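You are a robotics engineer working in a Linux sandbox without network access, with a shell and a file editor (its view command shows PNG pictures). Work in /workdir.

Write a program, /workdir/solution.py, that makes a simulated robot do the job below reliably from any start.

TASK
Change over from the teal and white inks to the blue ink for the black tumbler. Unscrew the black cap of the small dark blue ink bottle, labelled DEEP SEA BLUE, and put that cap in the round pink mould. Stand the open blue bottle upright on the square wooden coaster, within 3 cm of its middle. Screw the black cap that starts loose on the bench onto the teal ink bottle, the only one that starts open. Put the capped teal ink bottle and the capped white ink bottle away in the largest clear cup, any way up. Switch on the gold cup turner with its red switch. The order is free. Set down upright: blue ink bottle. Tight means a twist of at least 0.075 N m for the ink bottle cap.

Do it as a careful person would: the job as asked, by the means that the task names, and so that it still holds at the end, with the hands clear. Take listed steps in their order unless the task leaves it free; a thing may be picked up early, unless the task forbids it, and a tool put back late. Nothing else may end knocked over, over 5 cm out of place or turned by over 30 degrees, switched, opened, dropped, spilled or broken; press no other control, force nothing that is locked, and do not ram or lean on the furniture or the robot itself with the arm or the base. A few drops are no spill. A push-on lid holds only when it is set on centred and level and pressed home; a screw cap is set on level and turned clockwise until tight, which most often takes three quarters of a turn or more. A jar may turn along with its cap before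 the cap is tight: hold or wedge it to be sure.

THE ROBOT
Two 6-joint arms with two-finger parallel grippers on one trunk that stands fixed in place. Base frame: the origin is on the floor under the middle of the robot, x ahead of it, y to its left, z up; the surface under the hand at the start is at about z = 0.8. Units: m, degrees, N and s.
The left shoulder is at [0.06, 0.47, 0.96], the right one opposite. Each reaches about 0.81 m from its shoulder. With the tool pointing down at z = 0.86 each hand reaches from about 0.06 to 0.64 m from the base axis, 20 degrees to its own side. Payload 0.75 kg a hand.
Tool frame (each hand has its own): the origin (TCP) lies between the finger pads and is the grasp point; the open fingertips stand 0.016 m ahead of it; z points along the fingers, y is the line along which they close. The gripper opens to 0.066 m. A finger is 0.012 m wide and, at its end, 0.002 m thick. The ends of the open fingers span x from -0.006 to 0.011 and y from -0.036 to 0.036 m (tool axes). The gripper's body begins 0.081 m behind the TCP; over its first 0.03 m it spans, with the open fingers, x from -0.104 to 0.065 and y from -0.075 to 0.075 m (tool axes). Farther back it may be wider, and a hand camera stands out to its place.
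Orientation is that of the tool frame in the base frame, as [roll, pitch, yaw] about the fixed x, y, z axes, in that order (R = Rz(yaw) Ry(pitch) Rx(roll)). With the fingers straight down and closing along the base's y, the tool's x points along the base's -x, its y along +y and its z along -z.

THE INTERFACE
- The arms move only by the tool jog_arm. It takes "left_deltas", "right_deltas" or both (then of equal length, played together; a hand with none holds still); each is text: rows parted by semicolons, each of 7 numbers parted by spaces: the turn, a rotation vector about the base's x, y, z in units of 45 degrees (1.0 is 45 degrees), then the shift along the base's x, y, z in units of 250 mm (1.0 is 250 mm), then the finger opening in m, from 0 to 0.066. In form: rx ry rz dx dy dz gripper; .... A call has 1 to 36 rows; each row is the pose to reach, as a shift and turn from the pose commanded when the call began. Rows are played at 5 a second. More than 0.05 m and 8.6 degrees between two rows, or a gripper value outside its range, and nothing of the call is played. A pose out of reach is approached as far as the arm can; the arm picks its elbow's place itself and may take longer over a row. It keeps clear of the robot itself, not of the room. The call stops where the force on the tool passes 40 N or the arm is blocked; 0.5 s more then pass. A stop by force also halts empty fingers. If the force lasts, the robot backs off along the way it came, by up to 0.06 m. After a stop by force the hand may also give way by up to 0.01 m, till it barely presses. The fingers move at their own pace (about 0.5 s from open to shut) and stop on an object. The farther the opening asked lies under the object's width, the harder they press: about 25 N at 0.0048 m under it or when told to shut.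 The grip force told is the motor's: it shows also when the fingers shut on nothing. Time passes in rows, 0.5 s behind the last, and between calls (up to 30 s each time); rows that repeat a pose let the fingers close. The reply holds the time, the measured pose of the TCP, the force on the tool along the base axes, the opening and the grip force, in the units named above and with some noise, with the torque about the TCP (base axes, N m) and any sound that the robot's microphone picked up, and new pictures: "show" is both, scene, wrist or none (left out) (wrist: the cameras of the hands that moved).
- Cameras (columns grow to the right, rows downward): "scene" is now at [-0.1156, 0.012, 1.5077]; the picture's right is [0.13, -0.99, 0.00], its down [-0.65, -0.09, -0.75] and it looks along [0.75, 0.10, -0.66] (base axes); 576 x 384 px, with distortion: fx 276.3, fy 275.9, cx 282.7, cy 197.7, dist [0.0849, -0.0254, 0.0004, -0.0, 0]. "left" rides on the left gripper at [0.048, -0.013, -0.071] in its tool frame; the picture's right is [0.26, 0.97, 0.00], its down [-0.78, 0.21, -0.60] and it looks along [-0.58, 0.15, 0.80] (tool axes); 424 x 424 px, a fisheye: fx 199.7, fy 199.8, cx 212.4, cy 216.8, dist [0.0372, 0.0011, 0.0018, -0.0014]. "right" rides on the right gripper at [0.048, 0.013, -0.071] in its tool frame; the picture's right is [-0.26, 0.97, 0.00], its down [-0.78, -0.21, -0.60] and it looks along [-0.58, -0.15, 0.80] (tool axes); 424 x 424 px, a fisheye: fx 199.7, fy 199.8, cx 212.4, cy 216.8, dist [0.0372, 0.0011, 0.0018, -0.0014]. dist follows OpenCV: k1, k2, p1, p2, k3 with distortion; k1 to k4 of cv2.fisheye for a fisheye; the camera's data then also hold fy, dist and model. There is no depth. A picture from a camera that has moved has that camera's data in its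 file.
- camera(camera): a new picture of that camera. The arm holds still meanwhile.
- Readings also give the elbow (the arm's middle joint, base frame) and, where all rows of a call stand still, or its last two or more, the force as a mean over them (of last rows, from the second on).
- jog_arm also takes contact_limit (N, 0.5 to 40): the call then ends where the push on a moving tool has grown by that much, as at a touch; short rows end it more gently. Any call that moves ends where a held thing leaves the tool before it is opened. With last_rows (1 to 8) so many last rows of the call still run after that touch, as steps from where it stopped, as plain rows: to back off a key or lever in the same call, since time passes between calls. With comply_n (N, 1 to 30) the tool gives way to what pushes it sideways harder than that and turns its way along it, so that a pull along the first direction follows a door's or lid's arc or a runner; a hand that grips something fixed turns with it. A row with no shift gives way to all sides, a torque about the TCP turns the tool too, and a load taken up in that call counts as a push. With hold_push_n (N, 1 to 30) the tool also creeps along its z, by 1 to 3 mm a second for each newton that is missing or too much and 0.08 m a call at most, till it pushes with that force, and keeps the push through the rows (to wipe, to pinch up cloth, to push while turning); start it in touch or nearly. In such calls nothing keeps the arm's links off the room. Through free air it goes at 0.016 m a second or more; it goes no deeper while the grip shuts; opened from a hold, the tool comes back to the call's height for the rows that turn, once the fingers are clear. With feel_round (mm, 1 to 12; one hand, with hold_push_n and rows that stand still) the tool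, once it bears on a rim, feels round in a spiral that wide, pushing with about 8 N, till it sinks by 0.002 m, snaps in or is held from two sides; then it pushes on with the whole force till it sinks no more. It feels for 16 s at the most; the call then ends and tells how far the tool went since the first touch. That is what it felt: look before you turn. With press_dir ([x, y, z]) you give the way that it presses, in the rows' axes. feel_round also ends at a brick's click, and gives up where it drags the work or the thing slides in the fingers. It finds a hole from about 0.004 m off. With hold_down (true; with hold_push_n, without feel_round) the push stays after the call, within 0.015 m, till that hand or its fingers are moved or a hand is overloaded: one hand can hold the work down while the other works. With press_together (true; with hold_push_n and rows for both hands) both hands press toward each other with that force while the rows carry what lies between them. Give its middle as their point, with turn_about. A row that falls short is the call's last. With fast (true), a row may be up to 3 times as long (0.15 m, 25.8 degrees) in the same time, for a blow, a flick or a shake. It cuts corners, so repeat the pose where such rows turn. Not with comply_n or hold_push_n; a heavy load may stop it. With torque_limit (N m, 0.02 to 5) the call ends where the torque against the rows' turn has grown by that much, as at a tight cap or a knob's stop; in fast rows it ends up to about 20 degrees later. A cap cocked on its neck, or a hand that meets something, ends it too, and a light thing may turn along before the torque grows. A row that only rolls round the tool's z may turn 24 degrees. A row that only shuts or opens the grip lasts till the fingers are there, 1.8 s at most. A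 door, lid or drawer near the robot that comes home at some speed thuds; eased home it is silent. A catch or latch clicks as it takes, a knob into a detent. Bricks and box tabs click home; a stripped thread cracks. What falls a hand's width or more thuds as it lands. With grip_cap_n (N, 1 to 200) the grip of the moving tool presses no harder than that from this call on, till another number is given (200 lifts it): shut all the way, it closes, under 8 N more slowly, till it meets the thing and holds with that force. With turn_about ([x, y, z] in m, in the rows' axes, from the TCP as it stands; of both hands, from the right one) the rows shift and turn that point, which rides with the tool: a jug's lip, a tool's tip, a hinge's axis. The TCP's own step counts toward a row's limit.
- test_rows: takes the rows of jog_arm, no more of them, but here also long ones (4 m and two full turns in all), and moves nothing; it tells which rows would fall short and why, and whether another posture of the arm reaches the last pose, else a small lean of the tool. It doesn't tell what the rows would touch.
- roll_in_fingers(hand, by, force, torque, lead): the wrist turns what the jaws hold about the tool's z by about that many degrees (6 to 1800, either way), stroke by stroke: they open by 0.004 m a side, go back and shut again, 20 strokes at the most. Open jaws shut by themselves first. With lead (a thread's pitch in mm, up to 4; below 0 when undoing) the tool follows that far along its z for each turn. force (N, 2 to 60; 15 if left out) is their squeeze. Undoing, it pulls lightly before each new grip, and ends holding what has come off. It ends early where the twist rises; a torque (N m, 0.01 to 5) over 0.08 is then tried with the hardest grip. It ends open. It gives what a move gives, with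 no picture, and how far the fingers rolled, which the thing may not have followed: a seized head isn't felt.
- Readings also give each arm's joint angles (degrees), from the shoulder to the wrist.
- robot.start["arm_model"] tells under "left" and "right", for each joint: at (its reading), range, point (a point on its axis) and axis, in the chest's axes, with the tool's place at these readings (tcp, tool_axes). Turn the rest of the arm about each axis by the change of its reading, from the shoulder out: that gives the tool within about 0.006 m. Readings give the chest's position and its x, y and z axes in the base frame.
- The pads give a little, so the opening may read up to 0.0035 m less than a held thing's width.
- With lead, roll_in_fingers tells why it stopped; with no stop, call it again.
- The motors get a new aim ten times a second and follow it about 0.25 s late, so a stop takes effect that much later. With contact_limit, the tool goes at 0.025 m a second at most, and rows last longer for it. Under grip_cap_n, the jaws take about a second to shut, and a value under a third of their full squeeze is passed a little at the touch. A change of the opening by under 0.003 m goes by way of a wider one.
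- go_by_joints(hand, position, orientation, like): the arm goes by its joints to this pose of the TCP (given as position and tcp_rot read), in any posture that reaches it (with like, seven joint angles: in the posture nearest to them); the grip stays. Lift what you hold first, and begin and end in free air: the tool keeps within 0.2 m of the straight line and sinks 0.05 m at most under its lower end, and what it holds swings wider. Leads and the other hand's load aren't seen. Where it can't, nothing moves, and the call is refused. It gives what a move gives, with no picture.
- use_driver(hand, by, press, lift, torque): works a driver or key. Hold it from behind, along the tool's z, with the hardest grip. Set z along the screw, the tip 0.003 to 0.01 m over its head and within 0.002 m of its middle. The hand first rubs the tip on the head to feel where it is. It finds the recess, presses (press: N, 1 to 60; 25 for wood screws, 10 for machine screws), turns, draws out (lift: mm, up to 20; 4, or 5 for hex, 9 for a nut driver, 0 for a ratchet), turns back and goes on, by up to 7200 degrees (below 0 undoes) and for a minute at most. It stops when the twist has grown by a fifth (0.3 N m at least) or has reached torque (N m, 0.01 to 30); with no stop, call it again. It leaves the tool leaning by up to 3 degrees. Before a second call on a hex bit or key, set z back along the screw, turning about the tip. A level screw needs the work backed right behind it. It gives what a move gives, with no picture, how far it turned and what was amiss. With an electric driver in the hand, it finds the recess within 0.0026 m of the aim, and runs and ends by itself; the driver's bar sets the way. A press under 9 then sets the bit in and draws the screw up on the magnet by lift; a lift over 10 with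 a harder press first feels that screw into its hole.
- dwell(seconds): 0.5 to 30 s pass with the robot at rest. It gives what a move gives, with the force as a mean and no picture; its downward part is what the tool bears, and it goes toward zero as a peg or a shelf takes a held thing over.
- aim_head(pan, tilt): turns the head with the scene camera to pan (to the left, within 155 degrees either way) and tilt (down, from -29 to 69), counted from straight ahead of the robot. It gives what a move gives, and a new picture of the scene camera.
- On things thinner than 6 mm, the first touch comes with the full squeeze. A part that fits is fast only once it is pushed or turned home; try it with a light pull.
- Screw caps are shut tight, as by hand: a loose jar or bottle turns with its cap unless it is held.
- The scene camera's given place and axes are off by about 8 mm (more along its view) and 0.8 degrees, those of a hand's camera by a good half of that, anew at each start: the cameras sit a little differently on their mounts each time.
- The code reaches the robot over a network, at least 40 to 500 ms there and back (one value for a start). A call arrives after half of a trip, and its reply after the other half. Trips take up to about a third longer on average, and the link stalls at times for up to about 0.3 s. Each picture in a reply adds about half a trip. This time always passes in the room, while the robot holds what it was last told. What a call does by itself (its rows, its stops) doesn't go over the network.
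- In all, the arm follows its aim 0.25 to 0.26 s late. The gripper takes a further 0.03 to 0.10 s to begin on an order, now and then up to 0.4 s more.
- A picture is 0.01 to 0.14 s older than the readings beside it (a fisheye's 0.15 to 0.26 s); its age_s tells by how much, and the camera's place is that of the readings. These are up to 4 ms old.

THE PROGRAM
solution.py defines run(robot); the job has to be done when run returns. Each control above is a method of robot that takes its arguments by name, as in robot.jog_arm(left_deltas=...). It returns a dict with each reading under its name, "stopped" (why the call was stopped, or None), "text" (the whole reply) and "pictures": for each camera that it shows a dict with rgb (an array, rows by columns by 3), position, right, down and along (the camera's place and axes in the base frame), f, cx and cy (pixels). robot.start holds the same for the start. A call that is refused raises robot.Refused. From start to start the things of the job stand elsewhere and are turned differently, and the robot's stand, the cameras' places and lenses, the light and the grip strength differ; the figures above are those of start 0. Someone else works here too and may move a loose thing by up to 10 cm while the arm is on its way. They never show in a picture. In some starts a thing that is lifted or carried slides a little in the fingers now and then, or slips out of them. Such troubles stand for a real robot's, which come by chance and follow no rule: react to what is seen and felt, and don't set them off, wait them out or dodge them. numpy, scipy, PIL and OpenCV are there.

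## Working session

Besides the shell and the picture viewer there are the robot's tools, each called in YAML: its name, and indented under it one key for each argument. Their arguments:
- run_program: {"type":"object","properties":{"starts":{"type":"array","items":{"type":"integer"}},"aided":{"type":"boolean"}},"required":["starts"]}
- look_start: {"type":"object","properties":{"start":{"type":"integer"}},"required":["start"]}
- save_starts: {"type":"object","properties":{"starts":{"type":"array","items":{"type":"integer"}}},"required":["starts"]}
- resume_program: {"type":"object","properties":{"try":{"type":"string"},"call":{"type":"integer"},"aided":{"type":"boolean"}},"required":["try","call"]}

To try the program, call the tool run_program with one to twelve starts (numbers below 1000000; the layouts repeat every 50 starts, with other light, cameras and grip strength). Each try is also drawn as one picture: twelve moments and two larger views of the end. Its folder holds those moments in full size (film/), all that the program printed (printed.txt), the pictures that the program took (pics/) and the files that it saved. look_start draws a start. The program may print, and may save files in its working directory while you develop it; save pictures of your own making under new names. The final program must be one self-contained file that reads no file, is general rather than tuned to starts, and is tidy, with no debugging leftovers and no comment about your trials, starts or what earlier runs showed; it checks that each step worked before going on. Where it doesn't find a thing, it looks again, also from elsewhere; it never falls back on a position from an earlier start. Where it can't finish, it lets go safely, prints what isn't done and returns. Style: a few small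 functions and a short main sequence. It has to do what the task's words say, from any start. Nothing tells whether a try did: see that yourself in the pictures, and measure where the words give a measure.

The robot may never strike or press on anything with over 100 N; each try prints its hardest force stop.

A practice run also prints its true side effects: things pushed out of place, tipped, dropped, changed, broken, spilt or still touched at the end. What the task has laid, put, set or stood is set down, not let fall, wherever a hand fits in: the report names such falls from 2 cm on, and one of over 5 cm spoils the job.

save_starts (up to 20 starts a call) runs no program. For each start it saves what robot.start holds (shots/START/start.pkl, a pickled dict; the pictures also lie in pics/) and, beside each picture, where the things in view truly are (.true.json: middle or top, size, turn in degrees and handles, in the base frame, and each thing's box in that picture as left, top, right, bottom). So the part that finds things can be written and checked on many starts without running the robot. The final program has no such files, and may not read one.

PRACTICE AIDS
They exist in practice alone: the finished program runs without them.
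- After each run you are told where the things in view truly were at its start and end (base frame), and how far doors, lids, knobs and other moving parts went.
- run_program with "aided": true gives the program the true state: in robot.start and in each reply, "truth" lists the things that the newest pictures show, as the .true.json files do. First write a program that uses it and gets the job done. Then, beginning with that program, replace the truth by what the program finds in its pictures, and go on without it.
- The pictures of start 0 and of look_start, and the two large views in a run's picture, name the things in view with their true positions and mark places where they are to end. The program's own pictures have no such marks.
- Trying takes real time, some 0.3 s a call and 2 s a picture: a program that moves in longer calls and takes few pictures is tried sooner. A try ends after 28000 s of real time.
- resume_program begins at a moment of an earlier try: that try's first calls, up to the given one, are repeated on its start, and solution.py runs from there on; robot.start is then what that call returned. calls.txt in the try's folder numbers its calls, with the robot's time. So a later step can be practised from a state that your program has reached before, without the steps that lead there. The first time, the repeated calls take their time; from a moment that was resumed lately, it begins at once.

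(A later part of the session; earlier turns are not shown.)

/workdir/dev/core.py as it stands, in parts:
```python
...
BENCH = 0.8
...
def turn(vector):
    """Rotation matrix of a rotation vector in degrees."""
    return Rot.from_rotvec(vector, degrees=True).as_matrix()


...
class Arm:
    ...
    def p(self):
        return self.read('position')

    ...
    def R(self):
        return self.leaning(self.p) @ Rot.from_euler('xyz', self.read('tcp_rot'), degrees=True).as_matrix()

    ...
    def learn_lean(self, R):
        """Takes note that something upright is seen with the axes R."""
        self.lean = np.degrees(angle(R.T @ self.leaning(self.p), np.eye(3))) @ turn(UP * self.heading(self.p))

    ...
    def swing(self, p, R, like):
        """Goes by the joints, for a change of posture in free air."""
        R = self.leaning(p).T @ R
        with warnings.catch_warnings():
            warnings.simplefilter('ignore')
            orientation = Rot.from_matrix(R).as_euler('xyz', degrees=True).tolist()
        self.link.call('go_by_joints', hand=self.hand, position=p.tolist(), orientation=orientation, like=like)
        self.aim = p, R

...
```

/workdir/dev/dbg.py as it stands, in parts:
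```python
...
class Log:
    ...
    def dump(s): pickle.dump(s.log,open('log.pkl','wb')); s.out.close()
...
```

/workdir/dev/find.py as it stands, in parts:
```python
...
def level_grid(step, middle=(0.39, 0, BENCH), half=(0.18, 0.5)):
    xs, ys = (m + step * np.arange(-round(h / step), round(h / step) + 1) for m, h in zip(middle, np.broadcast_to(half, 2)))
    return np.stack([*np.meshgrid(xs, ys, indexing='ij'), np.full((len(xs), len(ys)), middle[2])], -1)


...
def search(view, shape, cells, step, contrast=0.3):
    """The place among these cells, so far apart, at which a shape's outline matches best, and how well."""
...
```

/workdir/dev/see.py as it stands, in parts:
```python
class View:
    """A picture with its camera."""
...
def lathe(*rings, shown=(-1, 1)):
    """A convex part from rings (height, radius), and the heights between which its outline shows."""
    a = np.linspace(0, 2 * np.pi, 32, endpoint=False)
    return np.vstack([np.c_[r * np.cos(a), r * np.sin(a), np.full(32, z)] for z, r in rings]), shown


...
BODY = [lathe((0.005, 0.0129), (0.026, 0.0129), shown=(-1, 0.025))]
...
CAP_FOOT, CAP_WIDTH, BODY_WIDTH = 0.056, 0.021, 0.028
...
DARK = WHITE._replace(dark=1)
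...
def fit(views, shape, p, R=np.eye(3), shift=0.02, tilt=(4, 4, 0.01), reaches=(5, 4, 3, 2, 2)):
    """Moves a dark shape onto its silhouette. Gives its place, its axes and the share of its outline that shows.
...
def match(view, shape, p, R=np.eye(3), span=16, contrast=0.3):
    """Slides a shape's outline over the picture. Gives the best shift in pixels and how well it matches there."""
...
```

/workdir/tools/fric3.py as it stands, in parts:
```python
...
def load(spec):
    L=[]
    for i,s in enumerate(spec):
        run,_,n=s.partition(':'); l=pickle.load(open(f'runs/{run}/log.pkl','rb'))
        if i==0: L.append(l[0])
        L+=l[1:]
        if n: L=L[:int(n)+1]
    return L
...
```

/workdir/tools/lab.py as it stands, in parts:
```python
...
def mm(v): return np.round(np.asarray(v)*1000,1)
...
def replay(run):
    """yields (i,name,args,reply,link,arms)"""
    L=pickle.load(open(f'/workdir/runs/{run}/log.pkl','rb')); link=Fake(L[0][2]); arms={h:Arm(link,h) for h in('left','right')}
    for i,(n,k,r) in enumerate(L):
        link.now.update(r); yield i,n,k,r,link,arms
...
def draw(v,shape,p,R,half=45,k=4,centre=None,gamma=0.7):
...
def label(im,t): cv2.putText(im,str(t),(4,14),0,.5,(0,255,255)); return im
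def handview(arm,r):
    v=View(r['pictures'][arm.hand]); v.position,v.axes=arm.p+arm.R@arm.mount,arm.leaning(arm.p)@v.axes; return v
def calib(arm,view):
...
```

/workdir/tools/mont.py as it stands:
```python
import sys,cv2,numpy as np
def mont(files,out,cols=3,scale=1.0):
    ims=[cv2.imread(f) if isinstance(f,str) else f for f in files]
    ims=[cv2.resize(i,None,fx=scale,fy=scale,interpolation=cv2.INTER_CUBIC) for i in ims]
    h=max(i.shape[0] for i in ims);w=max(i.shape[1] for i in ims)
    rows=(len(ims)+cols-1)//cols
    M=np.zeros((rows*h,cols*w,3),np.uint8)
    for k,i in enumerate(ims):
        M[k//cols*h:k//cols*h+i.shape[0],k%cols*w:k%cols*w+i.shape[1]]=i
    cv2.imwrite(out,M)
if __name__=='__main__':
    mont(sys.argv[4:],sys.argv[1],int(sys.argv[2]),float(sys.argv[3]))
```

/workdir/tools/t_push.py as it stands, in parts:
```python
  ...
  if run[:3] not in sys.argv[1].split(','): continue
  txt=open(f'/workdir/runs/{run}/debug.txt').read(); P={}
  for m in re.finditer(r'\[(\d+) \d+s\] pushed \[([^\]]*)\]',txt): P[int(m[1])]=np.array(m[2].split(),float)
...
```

View /workdir/view/a.png

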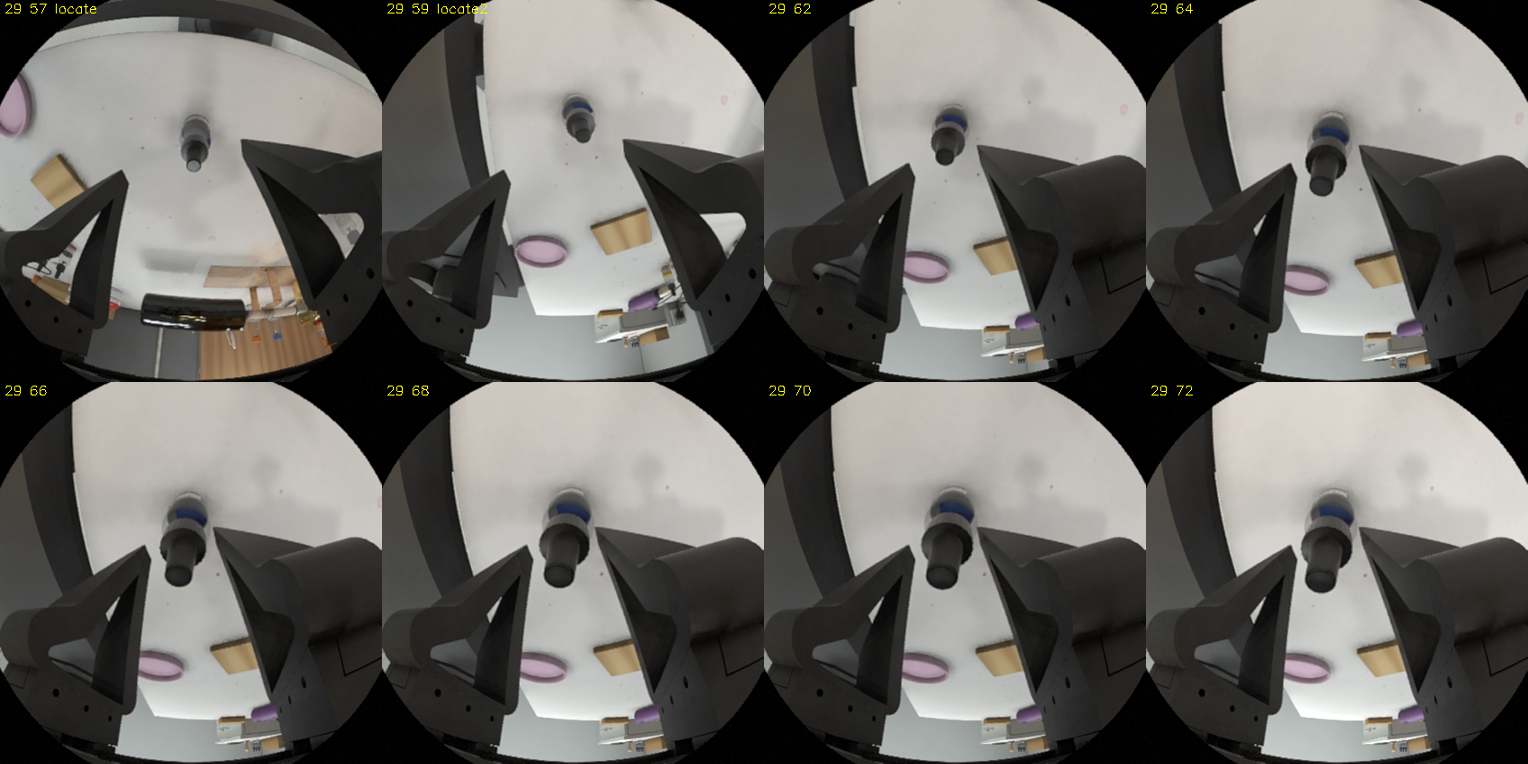

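```bash
cd /workdir/tools && cat > collect.py <<'EOF'
# collects tracking views with the camera pose the program used -> /workdir/view/tracks.pkl
from lab import *
import re
def nums(s): return np.array([float(x) for x in re.findall(r'-?\d+\.?\d*(?:e-?\d+)?',s)])
out=[]
for d in sorted(glob.glob('/workdir/runs/0*')):
    run=os.path.basename(d)
    if int(run[:3])<int(sys.argv[1]) or not os.path.exists(d+'/log.pkl'): continue
    lines={}
    for l in open(d+'/debug.txt'):
        m=re.match(r'\[(\d+) \d+s\] (.*)',l)
        if m: lines.setdefault(int(m[1]),[]).append(m[2])
    seq=None
    for i,n,k,r,link,arms in replay(run):
        if n=='go_by_joints': arms[k['hand']].lean=np.zeros(3); seq=None
        for l in lines.get(i,[]):
            if l.startswith('calib'):
                a=arms[l.split()[1]]; a.mount=a.mount+nums(l)[:3]/1000
            elif l.startswith('locate'):
                a=arms[k['camera']]; v=nums(l); p=v[:3]; R=turn(v[3:6]); name=l.split('body')[1].split()[1]
                if v[6]>.5:
                    a.learn_lean(R); seq=dict(run=run,kind=name,p=np.r_[p[:2],a.bench],looks=[],hand=a.hand,lscore=v[6:9]); out.append(seq); cur=seq['p'].copy()
            elif l.startswith('  track') and seq:
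                a=arms[k['camera']]; v=nums(l); view=handview(a,r); q=a.p+a.R@[.0025,0,0]-v[3:6]/1000
                seq['looks'].append(dict(i=i,pic=r['pictures'][a.hand],position=view.position,axes=view.axes,before=q-v[:3]/1000,after=q,score=v[6],tcp=a.p,R=a.R))
            elif l.startswith('take ') and seq:
                a.bench=seq['looks'][-1]['after'][2] if seq['looks'] else a.bench; seq['width']=nums(l)[1]; seq=None
out=[s for s in out if s['looks']]
pickle.dump(out,open('/workdir/view/tracks.pkl','wb'))
for s in out:
    if s['kind']=='dark': print(s['run'],s['hand'],s['lscore'],[l['score'] for l in s['looks']],'drift',mm(s['looks'][-1]['after']-s['looks'][0]['before']),'z',round(s['looks'][-1]['after'][2],4))
EOF
python3 collect.py 25
```

```text
Traceback (most recent call last):
  File "/workdir/tools/collect.py", line 20, in <module>
    a=arms[k['camera']]; v=nums(l); p=v[:3]; R=turn(v[3:6]); name=l.split('body')[1].split()[1]
                                                                  ~~~~~~~~~~~~~~~^^^
IndexError: list index out of range
```

```bash
cd /workdir/tools && grep -h "\] locate" ../runs/025_start2/debug.txt ../runs/027_start22/debug.txt | head -12; python3 collect.py 27
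```

```text
[10 15s] locate [0.2995 0.2445 0.7962] seen lean [ 0.1 -0.2  0. ] score 0.72 dark False ('true', [0.5, 5.5])
[52 80s] locate [ 0.2991 -0.0943  0.7919] seen lean [-1.6 -4.1 -0. ] score 0.82 dark True ('true', [0.9, -5.7])
[151 247s] locate [0.4429 0.0521 0.7963] seen lean [-1.5 -0.6 -0. ] score 0.69 dark True ('true', [1.1, 3.9])
[179 289s] locate [0.4107 0.0777 0.7958] seen lean [-0.  -0.2 -0. ] score 0.78 dark True ('true', [1.3, 4.3])
[196 313s] locate [0.3228 0.1256 0.7936] seen lean [-0.2  2.3  0. ] score 0.98 dark True ('true', [-2.8, 4.4])
[11 17s] locate [0.2987 0.1494 0.7971] seen lean [ 0.2  0.8 -0. ] score 0.93 mark 1.0 body 0.27 white ('true', [1.3, 0.6])
[53 82s] locate [ 0.3039 -0.2018  0.7983] seen lean [-2.5 -1.2  0. ] score 0.69 mark 0.86 body 0.97 dark ('true', [-3.9, 1.8])
[141 221s] locate [ 0.3839 -0.1383  0.7991] seen lean [-1.3 -1.6 -0. ] score 0.74 mark 1.0 body 0.99 open ('true', [-3.9, 2.3])
[171 268s] locate [ 0.2698 -0.0069  0.7962] seen lean [1.3 0.4 0. ] score 0.72 mark 1.0 body 0.99 open ('true', [1.2, 0.9])
[186 289s] locate [0.321  0.0294 0.7937] seen lean [-1.  1. -0.] score 1.0 mark 1.0 body 0.91 cap ('true', [-1.0, 0.6])
[237 378s] locate [ 0.2691 -0.0069  0.7962] seen lean [ 0.8 -0.2  0. ] score 0.75 mark 1.0 body 0.99 open ('true', [1.9, -0.1])
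[254 400s] locate [0.3203 0.0308 0.7954] seen lean [-1.   1.9 -0. ] score 1.0 mark 1.0 body 0.88 cap ('true', [-1.3, 0.2])
027_start16 right [0.83 0.82 0.96] [np.float64(0.76), np.float64(0.83), np.float64(0.83), np.float64(0.85)] drift [ 0.3 -0.  -2.4] z 0.7976
027_start20 right [0.85 0.86 0.95] [np.float64(0.71), np.float64(0.82), np.float64(0.82), np.float64(0.8), np.float64(0.82)] drift [-0.9  1.5 -2.5] z 0.7976
027_start22 right [0.69 0.86 0.97] [np.float64(0.68), np.float64(0.76), np.float64(0.81), np.float64(0.82)] drift [-1.4  3.6  1.1] z 0.8011
027_start23 right [0.63 0.88 0.96] [np.float64(0.7), np.float64(0.76), np.float64(0.81), np.float64(0.84)] drift [-0.1  0.8 -1.6] z 0.7984
027_start24 right [0.71 0.79 0.96] [np.float64(0.74), np.float64(0.8), np.float64(0.82), np.float64(0.84)] drift [ 1.1 -0.2  1.2] z 0.8012
027_start25 right [0.66 0.88 0.97] [np.float64(0.73), np.float64(0.8), np.float64(0.81), np.float64(0.84), np.float64(0.8), np.float64(0.8)] drift [0.4 1.9 1.5] z 0.8015
027_start26 right [0.73 0.91 0.97] [np.float64(0.67), np.float64(0.69), np.float64(0.76), np.float64(0.76), np.float64(0.78), np.float64(0.76)] drift [-0.4  1.7  0.1] z 0.8001
028_start0 right [0.72 0.8  0.94] [np.float64(0.71), np.float64(0.73), np.float64(0.73), np.float64(0.65), np.float64(0.73), np.float64(0.65)] drift [-1.7  1.6  0.7] z 0.8007
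028_start21 right [0.82 0.9  0.94] [np.float64(0.68), np.float64(0.63), np.float64(0.63), np.float64(0.69)] drift [-2.   2.2  0.2] z 0.8002
028_start25 right [0.55 0.89 0.98] [np.float64(0.74), np.float64(0.79), np.float64(0.82), np.float64(0.8)] drift [-0.7  2.   1.5] z 0.8016
028_start27 right [0.78 0.77 0.96] [np.float64(0.73), np.float64(0.8), np.float64(0.81), np.float64(0.84)] drift [ 1.2  0.2 -0.4] z 0.7996
028_start27 right [0.73 0.82 0.95] [np.float64(0.73), np.float64(0.82), np.float64(0.83), np.float64(0.84)] drift [0.4 0.1 0.5] z 0.8
028_start28 right [0.73 0.77 1.  ] [np.float64(0.73), np.float64(0.78), np.float64(0.77), np.float64(0.81), np.float64(0.76)] drift [2.1 1.5 0.7] z 0.8008
028_start29 right [0.61 0.84 0.96] [np.float64(0.57), np.float64(0.43), np.float64(0.39), np.float64(0.48), np.float64(0.5), np.float64(0.45)] drift [-2.6 -5.6 -7.5] z 0.7925
028_start7 right [0.85 0.88 0.97] [np.float64(0.67), np.float64(0.74), np.float64(0.75), np.float64(0.8)] drift [0.5 1.4 1.1] z 0.8012
028_start9 right [0.81 0.96 0.96] [np.float64(0.65), np.float64(0.68), np.float64(0.72), np.float64(0.74)] drift [-0.3  1.8 -2.1] z 0.7979
```

```bash
cd /workdir/tools && cat > t_track.py <<'EOF'
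from lab import *
S=pickle.load(open('/workdir/view/tracks.pkl','rb'))
def mk(l):
    v=View(l['pic']); v.position,v.axes=l['position'],l['axes']; return v
if __name__=='__main__':
    ims=[]
    for s in S:
        if s['kind']=='dark' and s['run'] in ('028_start29','028_start21','028_start0'):
            for l in s['looks'][:4]:
                v=mk(l); ims.append(label(draw(v,DARK.mark,l['after'],np.eye(3),half=(45,55),k=4),f"{s['run'][9:]} {l['i']} {l['score']}"))
    mont(ims,'/workdir/view/a.png',4,1)
EOF
python3 t_track.py
```

```text
(no output)
```

View /workdir/view/a.png

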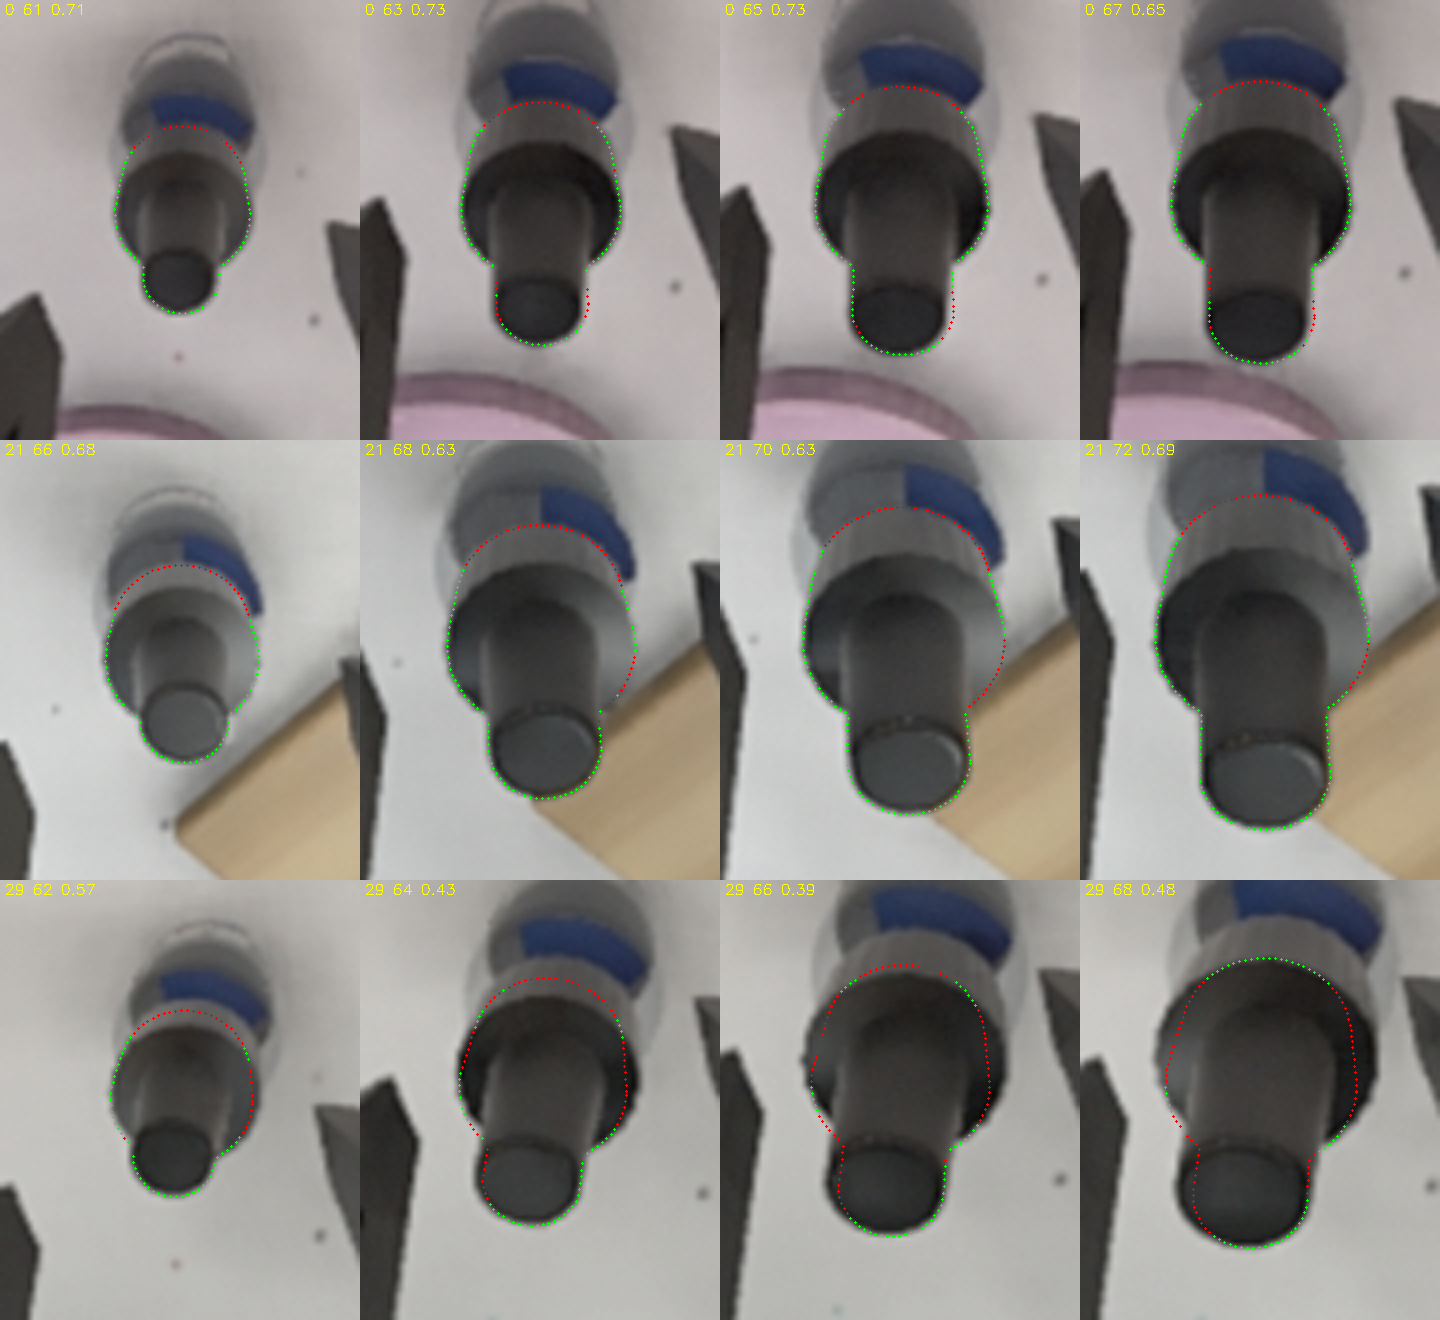

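```bash
cd /workdir/tools && cat > t_track2.py <<'EOF'
from t_track import *
def capsh(z,low):
    return [lathe((z, 0.0105), (z + 0.013, 0.0105), (z + 0.016, 0.007),shown=(low,1)),
            lathe((z + 0.016, 0.0056), (z + 0.033, 0.0051), (z + 0.034, 0.0047))]
for name in sys.argv[1].split(','):
  z=0 if name=='cap' else CAP_FOOT
  for s in S:
    if s['kind']!=name: continue
    row=''
    for low in (-1,z+.001,z+.004):
        p=s['looks'][0]['before']; sc=[]; ps=[]
        for l in s['looks']:
            p,_,score=fit([mk(l)],capsh(z,low),p,shift=(.005,.005,.002),tilt=.01,reaches=(8,6,4,3,2,2)); sc.append(score); ps.append(p)
        row+=f" | min {min(sc):.2f} d {mm(p-s['looks'][0]['before'])}"
    print(s['run'],name,row)
EOF
python3 t_track2.py dark,white,cap
```

```text
027_start16 dark  | min 0.75 d [ 0.3 -0.  -2.3] | min 1.00 d [ 0.3  0.1 -2.2] | min 1.00 d [ 0.3 -0.1 -2.4]
027_start20 dark  | min 0.71 d [-0.8  1.5 -2.5] | min 0.91 d [-0.9  1.5 -2.5] | min 0.94 d [-0.9  1.6 -2.4]
027_start22 dark  | min 0.68 d [-1.4  3.6  1. ] | min 0.96 d [-1.4  3.7  1.1] | min 0.99 d [-1.4  3.7  1.1]
027_start23 dark  | min 0.69 d [-0.1  0.8 -1.5] | min 0.97 d [-0.1  0.9 -1.5] | min 0.98 d [-0.1  0.8 -1.5]
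027_start24 dark  | min 0.74 d [ 1.1 -0.2  1.2] | min 0.98 d [ 1.1 -0.1  1.3] | min 1.00 d [ 1.1 -0.1  1.2]
027_start25 dark  | min 0.73 d [0.4 1.9 1.4] | min 0.99 d [0.4 2.1 1.6] | min 1.00 d [0.4 2.1 1.6]
027_start26 dark  | min 0.67 d [-0.3  1.7  0.2] | min 0.95 d [-0.3  1.5 -0.1] | min 0.97 d [-0.3  1.5 -0.1]
028_start0 dark  | min 0.67 d [-1.7  1.7  0.8] | min 0.90 d [-1.8  2.1  1.2] | min 0.89 d [-1.9  2.6  1.7]
028_start21 dark  | min 0.63 d [-2.   2.2  0.1] | min 0.83 d [-2.   2.2  0.1] | min 0.84 d [-2.   2.2  0.1]
028_start25 dark  | min 0.74 d [-0.7  2.   1.6] | min 1.00 d [-0.7  2.2  1.8] | min 1.00 d [-0.7  2.2  1.8]
028_start27 dark  | min 0.74 d [ 1.1  0.3 -0.4] | min 0.97 d [ 1.1  0.2 -0.5] | min 0.99 d [ 1.2  0.3 -0.4]
028_start27 dark  | min 0.74 d [0.4 0.1 0.5] | min 1.00 d [0.4 0.1 0.4] | min 1.00 d [ 0.4 -0.   0.3]
028_start28 dark  | min 0.73 d [2.1 1.5 0.7] | min 0.97 d [2.2 1.4 0.6] | min 1.00 d [2.2 1.3 0.5]
028_start29 dark  | min 0.41 d [-2.5 -5.5 -7.4] | min 0.59 d [-1.5  3.2  2.3] | min 0.58 d [-1.5  3.2  2.2]
028_start7 dark  | min 0.67 d [0.5 1.5 1.1] | min 0.94 d [0.5 1.5 1.2] | min 0.96 d [0.5 1.4 1.1]
028_start9 dark  | min 0.65 d [-0.3  1.8 -2.1] | min 0.95 d [-0.3  1.9 -2.1] | min 0.97 d [-0.3  1.8 -2.1]
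027_start16 white  | min 0.95 d [ 0.1 -0.  -0.5] | min 0.96 d [ 0.1  0.  -0.5] | min 0.97 d [ 0.1 -0.  -0.5]
027_start20 white  | min 0.95 d [ 1.2  1.8 -0.7] | min 0.96 d [ 1.4  2.3 -0.2] | min 0.98 d [ 1.4  2.3 -0.3]
027_start21 white  | min 0.91 d [ 1.   2.  -1.3] | min 0.95 d [ 1.2  2.3 -1. ] | min 0.96 d [ 1.3  2.3 -0.9]
027_start22 white  | min 0.95 d [ 1.8  2.1 -1. ] | min 0.95 d [ 2.3  2.7 -0.3] | min 0.96 d [ 2.3  2.7 -0.4]
027_start23 white  | min 0.93 d [-0.1  2.  -1. ] | min 0.94 d [-0.1  3.  -0.1] | min 0.93 d [-0.1  3.  -0.1]
027_start24 white  | min 0.92 d [ 0.9 -0.1 -1.5] | min 0.94 d [ 0.8 -0.2 -1.6] | min 0.97 d [ 0.8 -0.2 -1.6]
027_start25 white  | min 0.92 d [0.1 1.  0.1] | min 0.94 d [0.2 1.3 0.4] | min 0.97 d [0.3 1.3 0.5]
027_start26 white  | min 0.87 d [ 1.2 -0.6 -1.5] | min 0.76 d [ 1.9  0.8 -0.1] | min 0.78 d [ 1.9  0.9 -0. ]
027_start26 white  | min 0.93 d [ 0.8 -1.1  0.7] | min 0.90 d [ 1.3 -0.2  1.6] | min 0.90 d [ 1.3 -0.2  1.7]
028_start0 white  | min 0.89 d [-0.1  2.7 -0.1] | min 0.71 d [-0.4  2.4 -0.6] | min 0.73 d [-0.4  2.6 -0.4]
028_start21 white  | min 0.91 d [ 1.   1.2 -0.7] | min 0.94 d [ 1.1  1.5 -0.4] | min 0.99 d [ 1.2  1.6 -0.3]
028_start25 white  | min 0.92 d [ 0.4  0.6 -0. ] | min 0.94 d [0.7 1.1 0.4] | min 0.96 d [0.7 1.2 0.5]
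028_start27 white  | min 0.93 d [ 1.8  1.7 -1.7] | min 0.91 d [ 2.1  2.1 -1.2] | min 0.96 d [ 2.1  2.1 -1.2]
028_start28 white  | min 0.66 d [3.1 0.6 2. ] | min 0.70 d [4.3 1.9 3.5] | min 0.68 d [3.4 0.  1.3]
028_start29 white  | min 0.92 d [0.9 0.9 0.9] | min 0.97 d [1.1 1.4 1.3] | min 0.98 d [1.1 1.5 1.4]
028_start7 white  | min 0.95 d [0.6 1.7 0.6] | min 0.93 d [0.8 2.3 1.1] | min 0.93 d [0.8 2.4 1.2]
028_start9 white  | min 0.94 d [ 0.8  0.2 -0.4] | min 0.89 d [1.2 0.8 0.2] | min 0.89 d [1.3 0.9 0.3]
027_start16 cap  | min 0.90 d [-0.8 -0.6  0.3] | min 0.88 d [-0.5 -1.2 -0.3] | min 0.87 d [-0.5 -1.2 -0.3]
027_start20 cap  | min 0.98 d [1.2 0.2 0.4] | min 0.97 d [ 1.5 -0.3  0.9] | min 0.97 d [ 1.5 -0.4  1. ]
027_start22 cap  | min 0.91 d [-1.3  3.3 -0.2] | min 0.84 d [-1.3  4.   0.3] | min 0.89 d [-1.3  4.   0.3]
027_start22 cap  | min 0.91 d [-0.8  2.6  0.4] | min 0.90 d [-0.8  3.   0.7] | min 0.92 d [-0.8  3.   0.7]
027_start23 cap  | min 0.99 d [-1.5 -0.4  2. ] | min 0.98 d [-1.4 -0.4  1.9] | min 0.98 d [-1.4 -0.4  1.9]
027_start23 cap  | min 0.75 d [-5.1  2.8 -0.5] | min 0.66 d [-5.7  2.6 -0. ] | min 0.69 d [-6.4  2.6  0.6]
027_start24 cap  | min 0.79 d [1.8 0.8 0.5] | min 0.72 d [ 1.5  2.  -0.9] | min 0.74 d [ 1.5  2.1 -1. ]
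027_start25 cap  | min 0.82 d [ 2.3 -5.   0.1] | min 0.86 d [ 1.7 -5.9  1. ] | min 0.88 d [ 1.8 -5.8  0.9]
027_start25 cap  | min 0.75 d [ 2.1 -5.4  0.1] | min 0.80 d [ 2.1 -5.7  0.3] | min 0.89 d [ 2.1 -5.7  0.2]
027_start25 cap  | min 0.92 d [-3.5  0.4  0.4] | min 0.89 d [-3.7  0.5  0.4] | min 0.88 d [-3.7  0.5  0.4]
027_start26 cap  | min 0.73 d [-5.8  1.5  1.2] | min 0.64 d [-5.3  2.4  0.2] | min 0.69 d [-5.   2.8 -0.4]
028_start0 cap  | min 0.91 d [ 1.4 -4.4 -0.4] | min 0.85 d [ 1.7 -4.9  0.1] | min 0.84 d [ 1.7 -4.9  0.1]
028_start21 cap  | min 0.98 d [-0.9  3.1  0. ] | min 0.96 d [-1.1  3.2  0.2] | min 0.96 d [-1.1  3.2  0.2]
028_start25 cap  | min 0.95 d [-3.5 -0.4  0.4] | min 0.95 d [-3.7 -0.5  0.6] | min 0.94 d [-3.8 -0.5  0.6]
028_start27 cap  | min 0.93 d [ 1.3 -2.7 -1. ] | min 0.91 d [ 1.6 -3.4 -0.3] | min 0.91 d [ 1.6 -3.5 -0.2]
028_start28 cap  | min 0.90 d [-0.8 -1.9  0.7] | min 0.91 d [-0.9 -1.9  0.6] | min 0.90 d [-1.  -1.8  0.4]
028_start29 cap  | min 0.70 d [-3.7  0.   0.2] | min 0.63 d [-4.3  0.1  0.1] | min 0.63 d [-4.5 -0.   0.3]
028_start7 cap  | min 0.86 d [-2.8 -1.8  0.2] | min 0.82 d [-2.9 -2.7  1. ] | min 0.84 d [-2.9 -2.7  1. ]
028_start9 cap  | min 0.91 d [-4.6 -0.6  0.8] | min 0.88 d [-5.  -0.6  1.1] | min 0.87 d [-4.9 -0.6  1.1]
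028_start9 cap  | min 0.88 d [-4.2  0.6 -0.3] | min 0.86 d [-4.7  0.7  0.3] | min 0.85 d [-4.7  0.7  0.3]
```

```bash
cd /workdir/tools && cat > t_loc.py <<'EOF'
from lab import *
import re
def nums(s): return np.array([float(x) for x in re.findall(r'-?\d+\.?\d*(?:e-?\d+)?',s)])
def capsh(z,low):
    return [lathe((z, 0.0105), (z + 0.013, 0.0105), (z + 0.016, 0.007),shown=(low,1)),
            lathe((z + 0.016, 0.0056), (z + 0.033, 0.0051), (z + 0.034, 0.0047))]
ims=[]
for d in sorted(glob.glob('/workdir/runs/02[78]*')):
  run=os.path.basename(d); lines={}
  for l in open(d+'/debug.txt'):
        m=re.match(r'\[(\d+) \d+s\] (.*)',l)
        if m: lines.setdefault(int(m[1]),[]).append(m[2])
  for low in (-1,CAP_FOOT+.002):
    mark=capsh(CAP_FOOT,low); on=False; sc=[]
    for i,n,k,r,link,arms in replay(run):
        if n=='go_by_joints': arms[k['hand']].lean=np.zeros(3)
        for l in lines.get(i,[]):
            if l.startswith('calib'):
                a=arms[l.split()[1]]; a.mount=a.mount+nums(l)[:3]/1000
        if k.get('name')=='dark' and k.get('tag')=='locate':
            a=arms[k['camera']]; views=[handview(a,r)]; p,s0=search(views[0],mark+BODY,level_grid(.02,k['p'],.05),.02)
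        elif k.get('name')=='dark' and k.get('tag')=='locate2':
            views.append(handview(a,r)); shape=mark+BODY
            p, R, _ = fit(views[:1], shape, p, shift=(0.02, 0.02, 0.002), tilt=(2, 2, 0.01))
            p, R, score = fit(views, shape, p, R, reaches=(10, 8, 6, 4, 3, 2, 2))
            marked, body = (max(match(view, part, p, R, 1)[1] for view in views) for part in (mark, BODY))
            if run[9:] in('29','25','23') and run[:3]=='028': ims+=[label(draw(v,shape,p,R,half=(35,45),k=5),run[9:]+f' {low:.2f}') for v in views]
            p = a.p + R.T @ (p - a.p); a.learn_lean(R); txt=f"{run} {low:5.2f} s {s0:.2f} fit {score:.2f} mark {marked:.2f} body {body:.2f} lean {Rot.from_matrix(R).as_rotvec(degrees=True).round(1)[:2]} z {p[2]:.4f}"; p[2]=BENCH; p0=p.copy(); on=True
        elif on and any(l.startswith('  track') for l in lines.get(i,[])):
            p,_,score=fit([handview(a,r)],mark,p,shift=(.005,.005,.002),tilt=.01,reaches=(8,6,4,3,2,2)); sc.append(round(score,2))
        elif on and any(l.startswith('take ') for l in lines.get(i,[])):
            print(txt,'track',min(sc),mm(p-p0)); break
mont(ims,'/workdir/view/a.png',4,1)
EOF
python3 t_loc.py
```

```text
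027_start16 -1.00 s 0.70 fit 0.84 mark 0.82 body 0.96 lean [-4.8 -1.5] z 0.7941 track 0.75 [ 0.3  0.  -2.4]
027_start16  0.06 s 0.70 fit 0.83 mark 1.00 body 0.96 lean [-4.8 -1.4] z 0.7941 track 1.0 [ 0.2  0.  -2.4]
027_start20 -1.00 s 0.73 fit 0.85 mark 0.86 body 0.95 lean [-3.5 -0.5] z 0.7944 track 0.71 [-0.9  1.4 -2.4]
027_start20  0.06 s 0.73 fit 0.86 mark 1.00 body 0.95 lean [-3.5 -0.5] z 0.7944 track 0.92 [-1.   1.5 -2.4]
027_start22 -1.00 s 0.72 fit 0.68 mark 0.87 body 0.97 lean [-2.5 -1.3] z 0.7982 track 0.68 [-1.4  3.6  1. ]
027_start22  0.06 s 0.76 fit 0.70 mark 1.00 body 0.97 lean [-2.4 -1.2] z 0.7984 track 0.98 [-1.5  3.9  1.1]
027_start23 -1.00 s 0.68 fit 0.64 mark 0.88 body 0.96 lean [ 0.3 -3.6] z 0.7949 track 0.71 [-0.1  0.8 -1.6]
027_start23  0.06 s 0.72 fit 0.66 mark 1.00 body 0.96 lean [ 0.3 -3.5] z 0.7948 track 0.96 [-0.1  1.  -1.5]
027_start24 -1.00 s 0.61 fit 0.71 mark 0.79 body 0.96 lean [ 2.4 -0.2] z 0.7984 track 0.74 [ 1.1 -0.1  1.2]
027_start24  0.06 s 0.58 fit 0.71 mark 1.00 body 0.96 lean [ 2.4 -0.2] z 0.7984 track 0.99 [ 1.1 -0.   1.2]
027_start25 -1.00 s 0.88 fit 0.66 mark 0.88 body 0.97 lean [2.5 0.4] z 0.7968 track 0.73 [0.4 1.9 1.5]
027_start25  0.06 s 0.88 fit 0.65 mark 1.00 body 0.97 lean [2.5 0.4] z 0.7968 track 1.0 [0.4 2.1 1.7]
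027_start26 -1.00 s 0.93 fit 0.73 mark 0.91 body 0.96 lean [0.1 0.3] z 0.7964 track 0.67 [-0.3  1.6  0.1]
027_start26  0.06 s 0.93 fit 0.73 mark 1.00 body 0.97 lean [0.1 0.3] z 0.7964 track 0.96 [-0.3  1.5 -0.1]
028_start0 -1.00 s 0.89 fit 0.72 mark 0.81 body 0.94 lean [-1.6  3.5] z 0.7986 track 0.66 [-1.7  1.6  0.8]
028_start0  0.06 s 0.90 fit 0.74 mark 1.00 body 0.94 lean [-1.7  3.4] z 0.7986 track 0.92 [-1.7  2.   1.3]
028_start21 -1.00 s 0.90 fit 0.81 mark 0.90 body 0.94 lean [-0.3 -1.3] z 0.7955 track 0.63 [-2.   2.2  0.1]
028_start21  0.06 s 0.90 fit 0.82 mark 0.99 body 0.94 lean [-0.3 -1.3] z 0.7955 track 0.83 [-2.   2.2  0.1]
028_start25 -1.00 s 0.88 fit 0.62 mark 0.86 body 0.98 lean [2.4 0.7] z 0.7971 track 0.74 [-0.   1.4  1.8]
028_start25  0.06 s 0.87 fit 0.61 mark 1.00 body 0.98 lean [2.4 0.7] z 0.7971 track 1.0 [-0.   1.6  1.9]
028_start27 -1.00 s 0.97 fit 0.78 mark 0.78 body 0.97 lean [-0.1  1.2] z 0.7973 track 0.73 [ 1.2  0.2 -0.3]
028_start27  0.06 s 0.98 fit 0.78 mark 1.00 body 0.96 lean [-0.3  1.3] z 0.7973 track 0.97 [ 1.1  0.  -0.3]
028_start28 -1.00 s 0.73 fit 0.73 mark 0.77 body 1.00 lean [0.5 3. ] z 0.7966 track 0.73 [2.1 1.6 0.8]
028_start28  0.06 s 0.76 fit 0.74 mark 1.00 body 1.00 lean [0.5 3. ] z 0.7966 track 0.97 [2.1 1.5 0.7]
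028_start29 -1.00 s 0.84 fit 0.59 mark 0.84 body 0.96 lean [2.9 4.3] z 0.7980 track 0.46 [-1.4  3.3  2.3]
028_start29  0.06 s 0.83 fit 0.60 mark 0.99 body 0.98 lean [3.2 3.6] z 0.7979 track 0.77 [-0.8  4.2  2.6]
028_start7 -1.00 s 0.84 fit 0.83 mark 0.88 body 0.97 lean [0.5 1.8] z 0.7975 track 0.67 [0.5 1.4 1.2]
028_start7  0.06 s 0.84 fit 0.83 mark 1.00 body 0.97 lean [0.5 1.8] z 0.7975 track 0.94 [0.5 1.4 1.2]
028_start9 -1.00 s 0.80 fit 0.81 mark 0.96 body 0.96 lean [-1.5 -1.6] z 0.7933 track 0.65 [-0.4  1.8 -2.1]
028_start9  0.06 s 0.82 fit 0.82 mark 1.00 body 0.96 lean [-1.5 -1.6] z 0.7933 track 0.95 [-0.4  1.9 -2.1]
```

View /workdir/view/a.png

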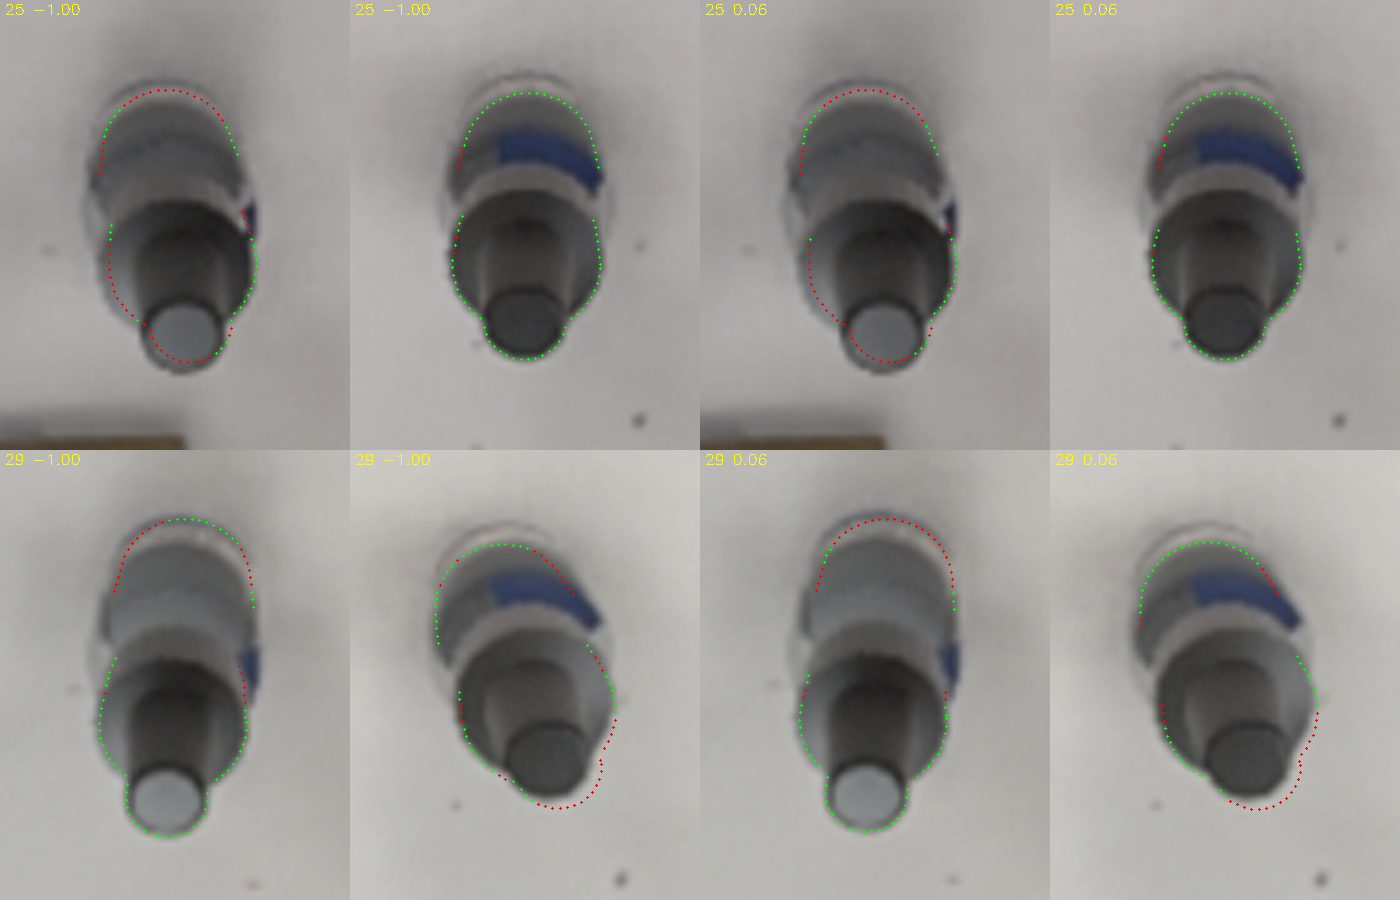

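```bash
cd /workdir/tools && cat > t_short.py <<'EOF'
from lab import *
for d in sorted(glob.glob('/workdir/runs/02[5678]*')):
    run=os.path.basename(d)
    if not os.path.exists(d+'/log.pkl'): continue
    for i,n,k,r,link,arms in replay(run):
        for key in r:
            if 'reach' in key: print(run,i,key[:12],str(r[key])[:170])
S=pickle.load(open('/workdir/view/tracks.pkl','rb'))
print(sorted(round(float(min(l['score'] for l in s['looks'])),2) for s in S if s['kind']=='open'))
EOF
python3 t_short.py | tail -40
```

```text
026_start1 80 left hand ou row 10 (row 10: the arm would meet the robot's body; short by 0.005 m and 0.0 degrees)
026_start1 81 left hand ou row 6 (row 6: the arm would meet the robot's body; short by 0.005 m and 0.0 degrees)
026_start5 195 right hand o row 5 (row 5: the arm would meet the robot's body; short by 0.004 m and 0.0 degrees)
027_start21 40 left hand ou row 2 (row 2: the arm would meet the other arm; short by 0.009 m and 1.0 degrees)
027_start21 41 left hand ou row 2 (row 2: the arm would meet the other arm; short by 0.004 m and 0.0 degrees)
027_start21 42 left hand ou row 2 (row 2: the arm would meet the other arm; short by 0.004 m and 1.0 degrees)
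028_start28 149 right hand o row 5 (row 5: joint 6 at its end (1 is at the shoulder); short by 0.003 m and 1.0 degrees)
028_start29 127 right hand o row 3 (row 3: joint 6 at its end (1 is at the shoulder); short by 0.027 m and 2.0 degrees)
028_start29 136 right hand o row 2 (row 2: the arm is stretched; short by 0.028 m and 1.0 degrees)
028_start29 137 right hand o row 1 (row 1: the arm is stretched; short by 0.043 m and 2.0 degrees)
028_start29 138 right hand o row 1 (row 1: the arm is stretched; short by 0.042 m and 5.0 degrees)
028_start29 139 right hand o row 1 (row 1: the arm is stretched; short by 0.044 m and 5.0 degrees)
028_start29 140 right hand o row 1 (row 1: the arm is stretched; short by 0.044 m and 5.0 degrees)
028_start29 141 right hand o row 2 (row 2: the arm is stretched; short by 0.003 m and 11.0 degrees)
028_start29 142 right hand o row 1 (row 1: the arm is stretched; short by 0.016 m and 7.0 degrees)
028_start29 143 right hand o row 17 (row 17: joint 6 at its end (1 is at the shoulder); short by 0.007 m and 3.0 degrees)
028_start29 144 right hand o row 9 (row 9: the arm is stretched; short by 0.017 m and 6.0 degrees)
028_start29 146 right hand o row 5 (row 5: the arm is stretched; short by 0.005 m and 2.0 degrees)
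028_start29 148 right hand o row 1 (row 1: the arm is stretched; short by 0.019 m and 7.0 degrees)
[0.56, 0.59, 0.71, 0.71, 0.72, 0.74, 0.76, 0.77, 0.77, 0.77, 0.79, 0.79, 0.79, 0.8, 0.81, 0.83, 0.84, 0.85, 0.86, 0.87, 0.87, 0.87, 0.88, 0.89, 0.89, 0.93]
```

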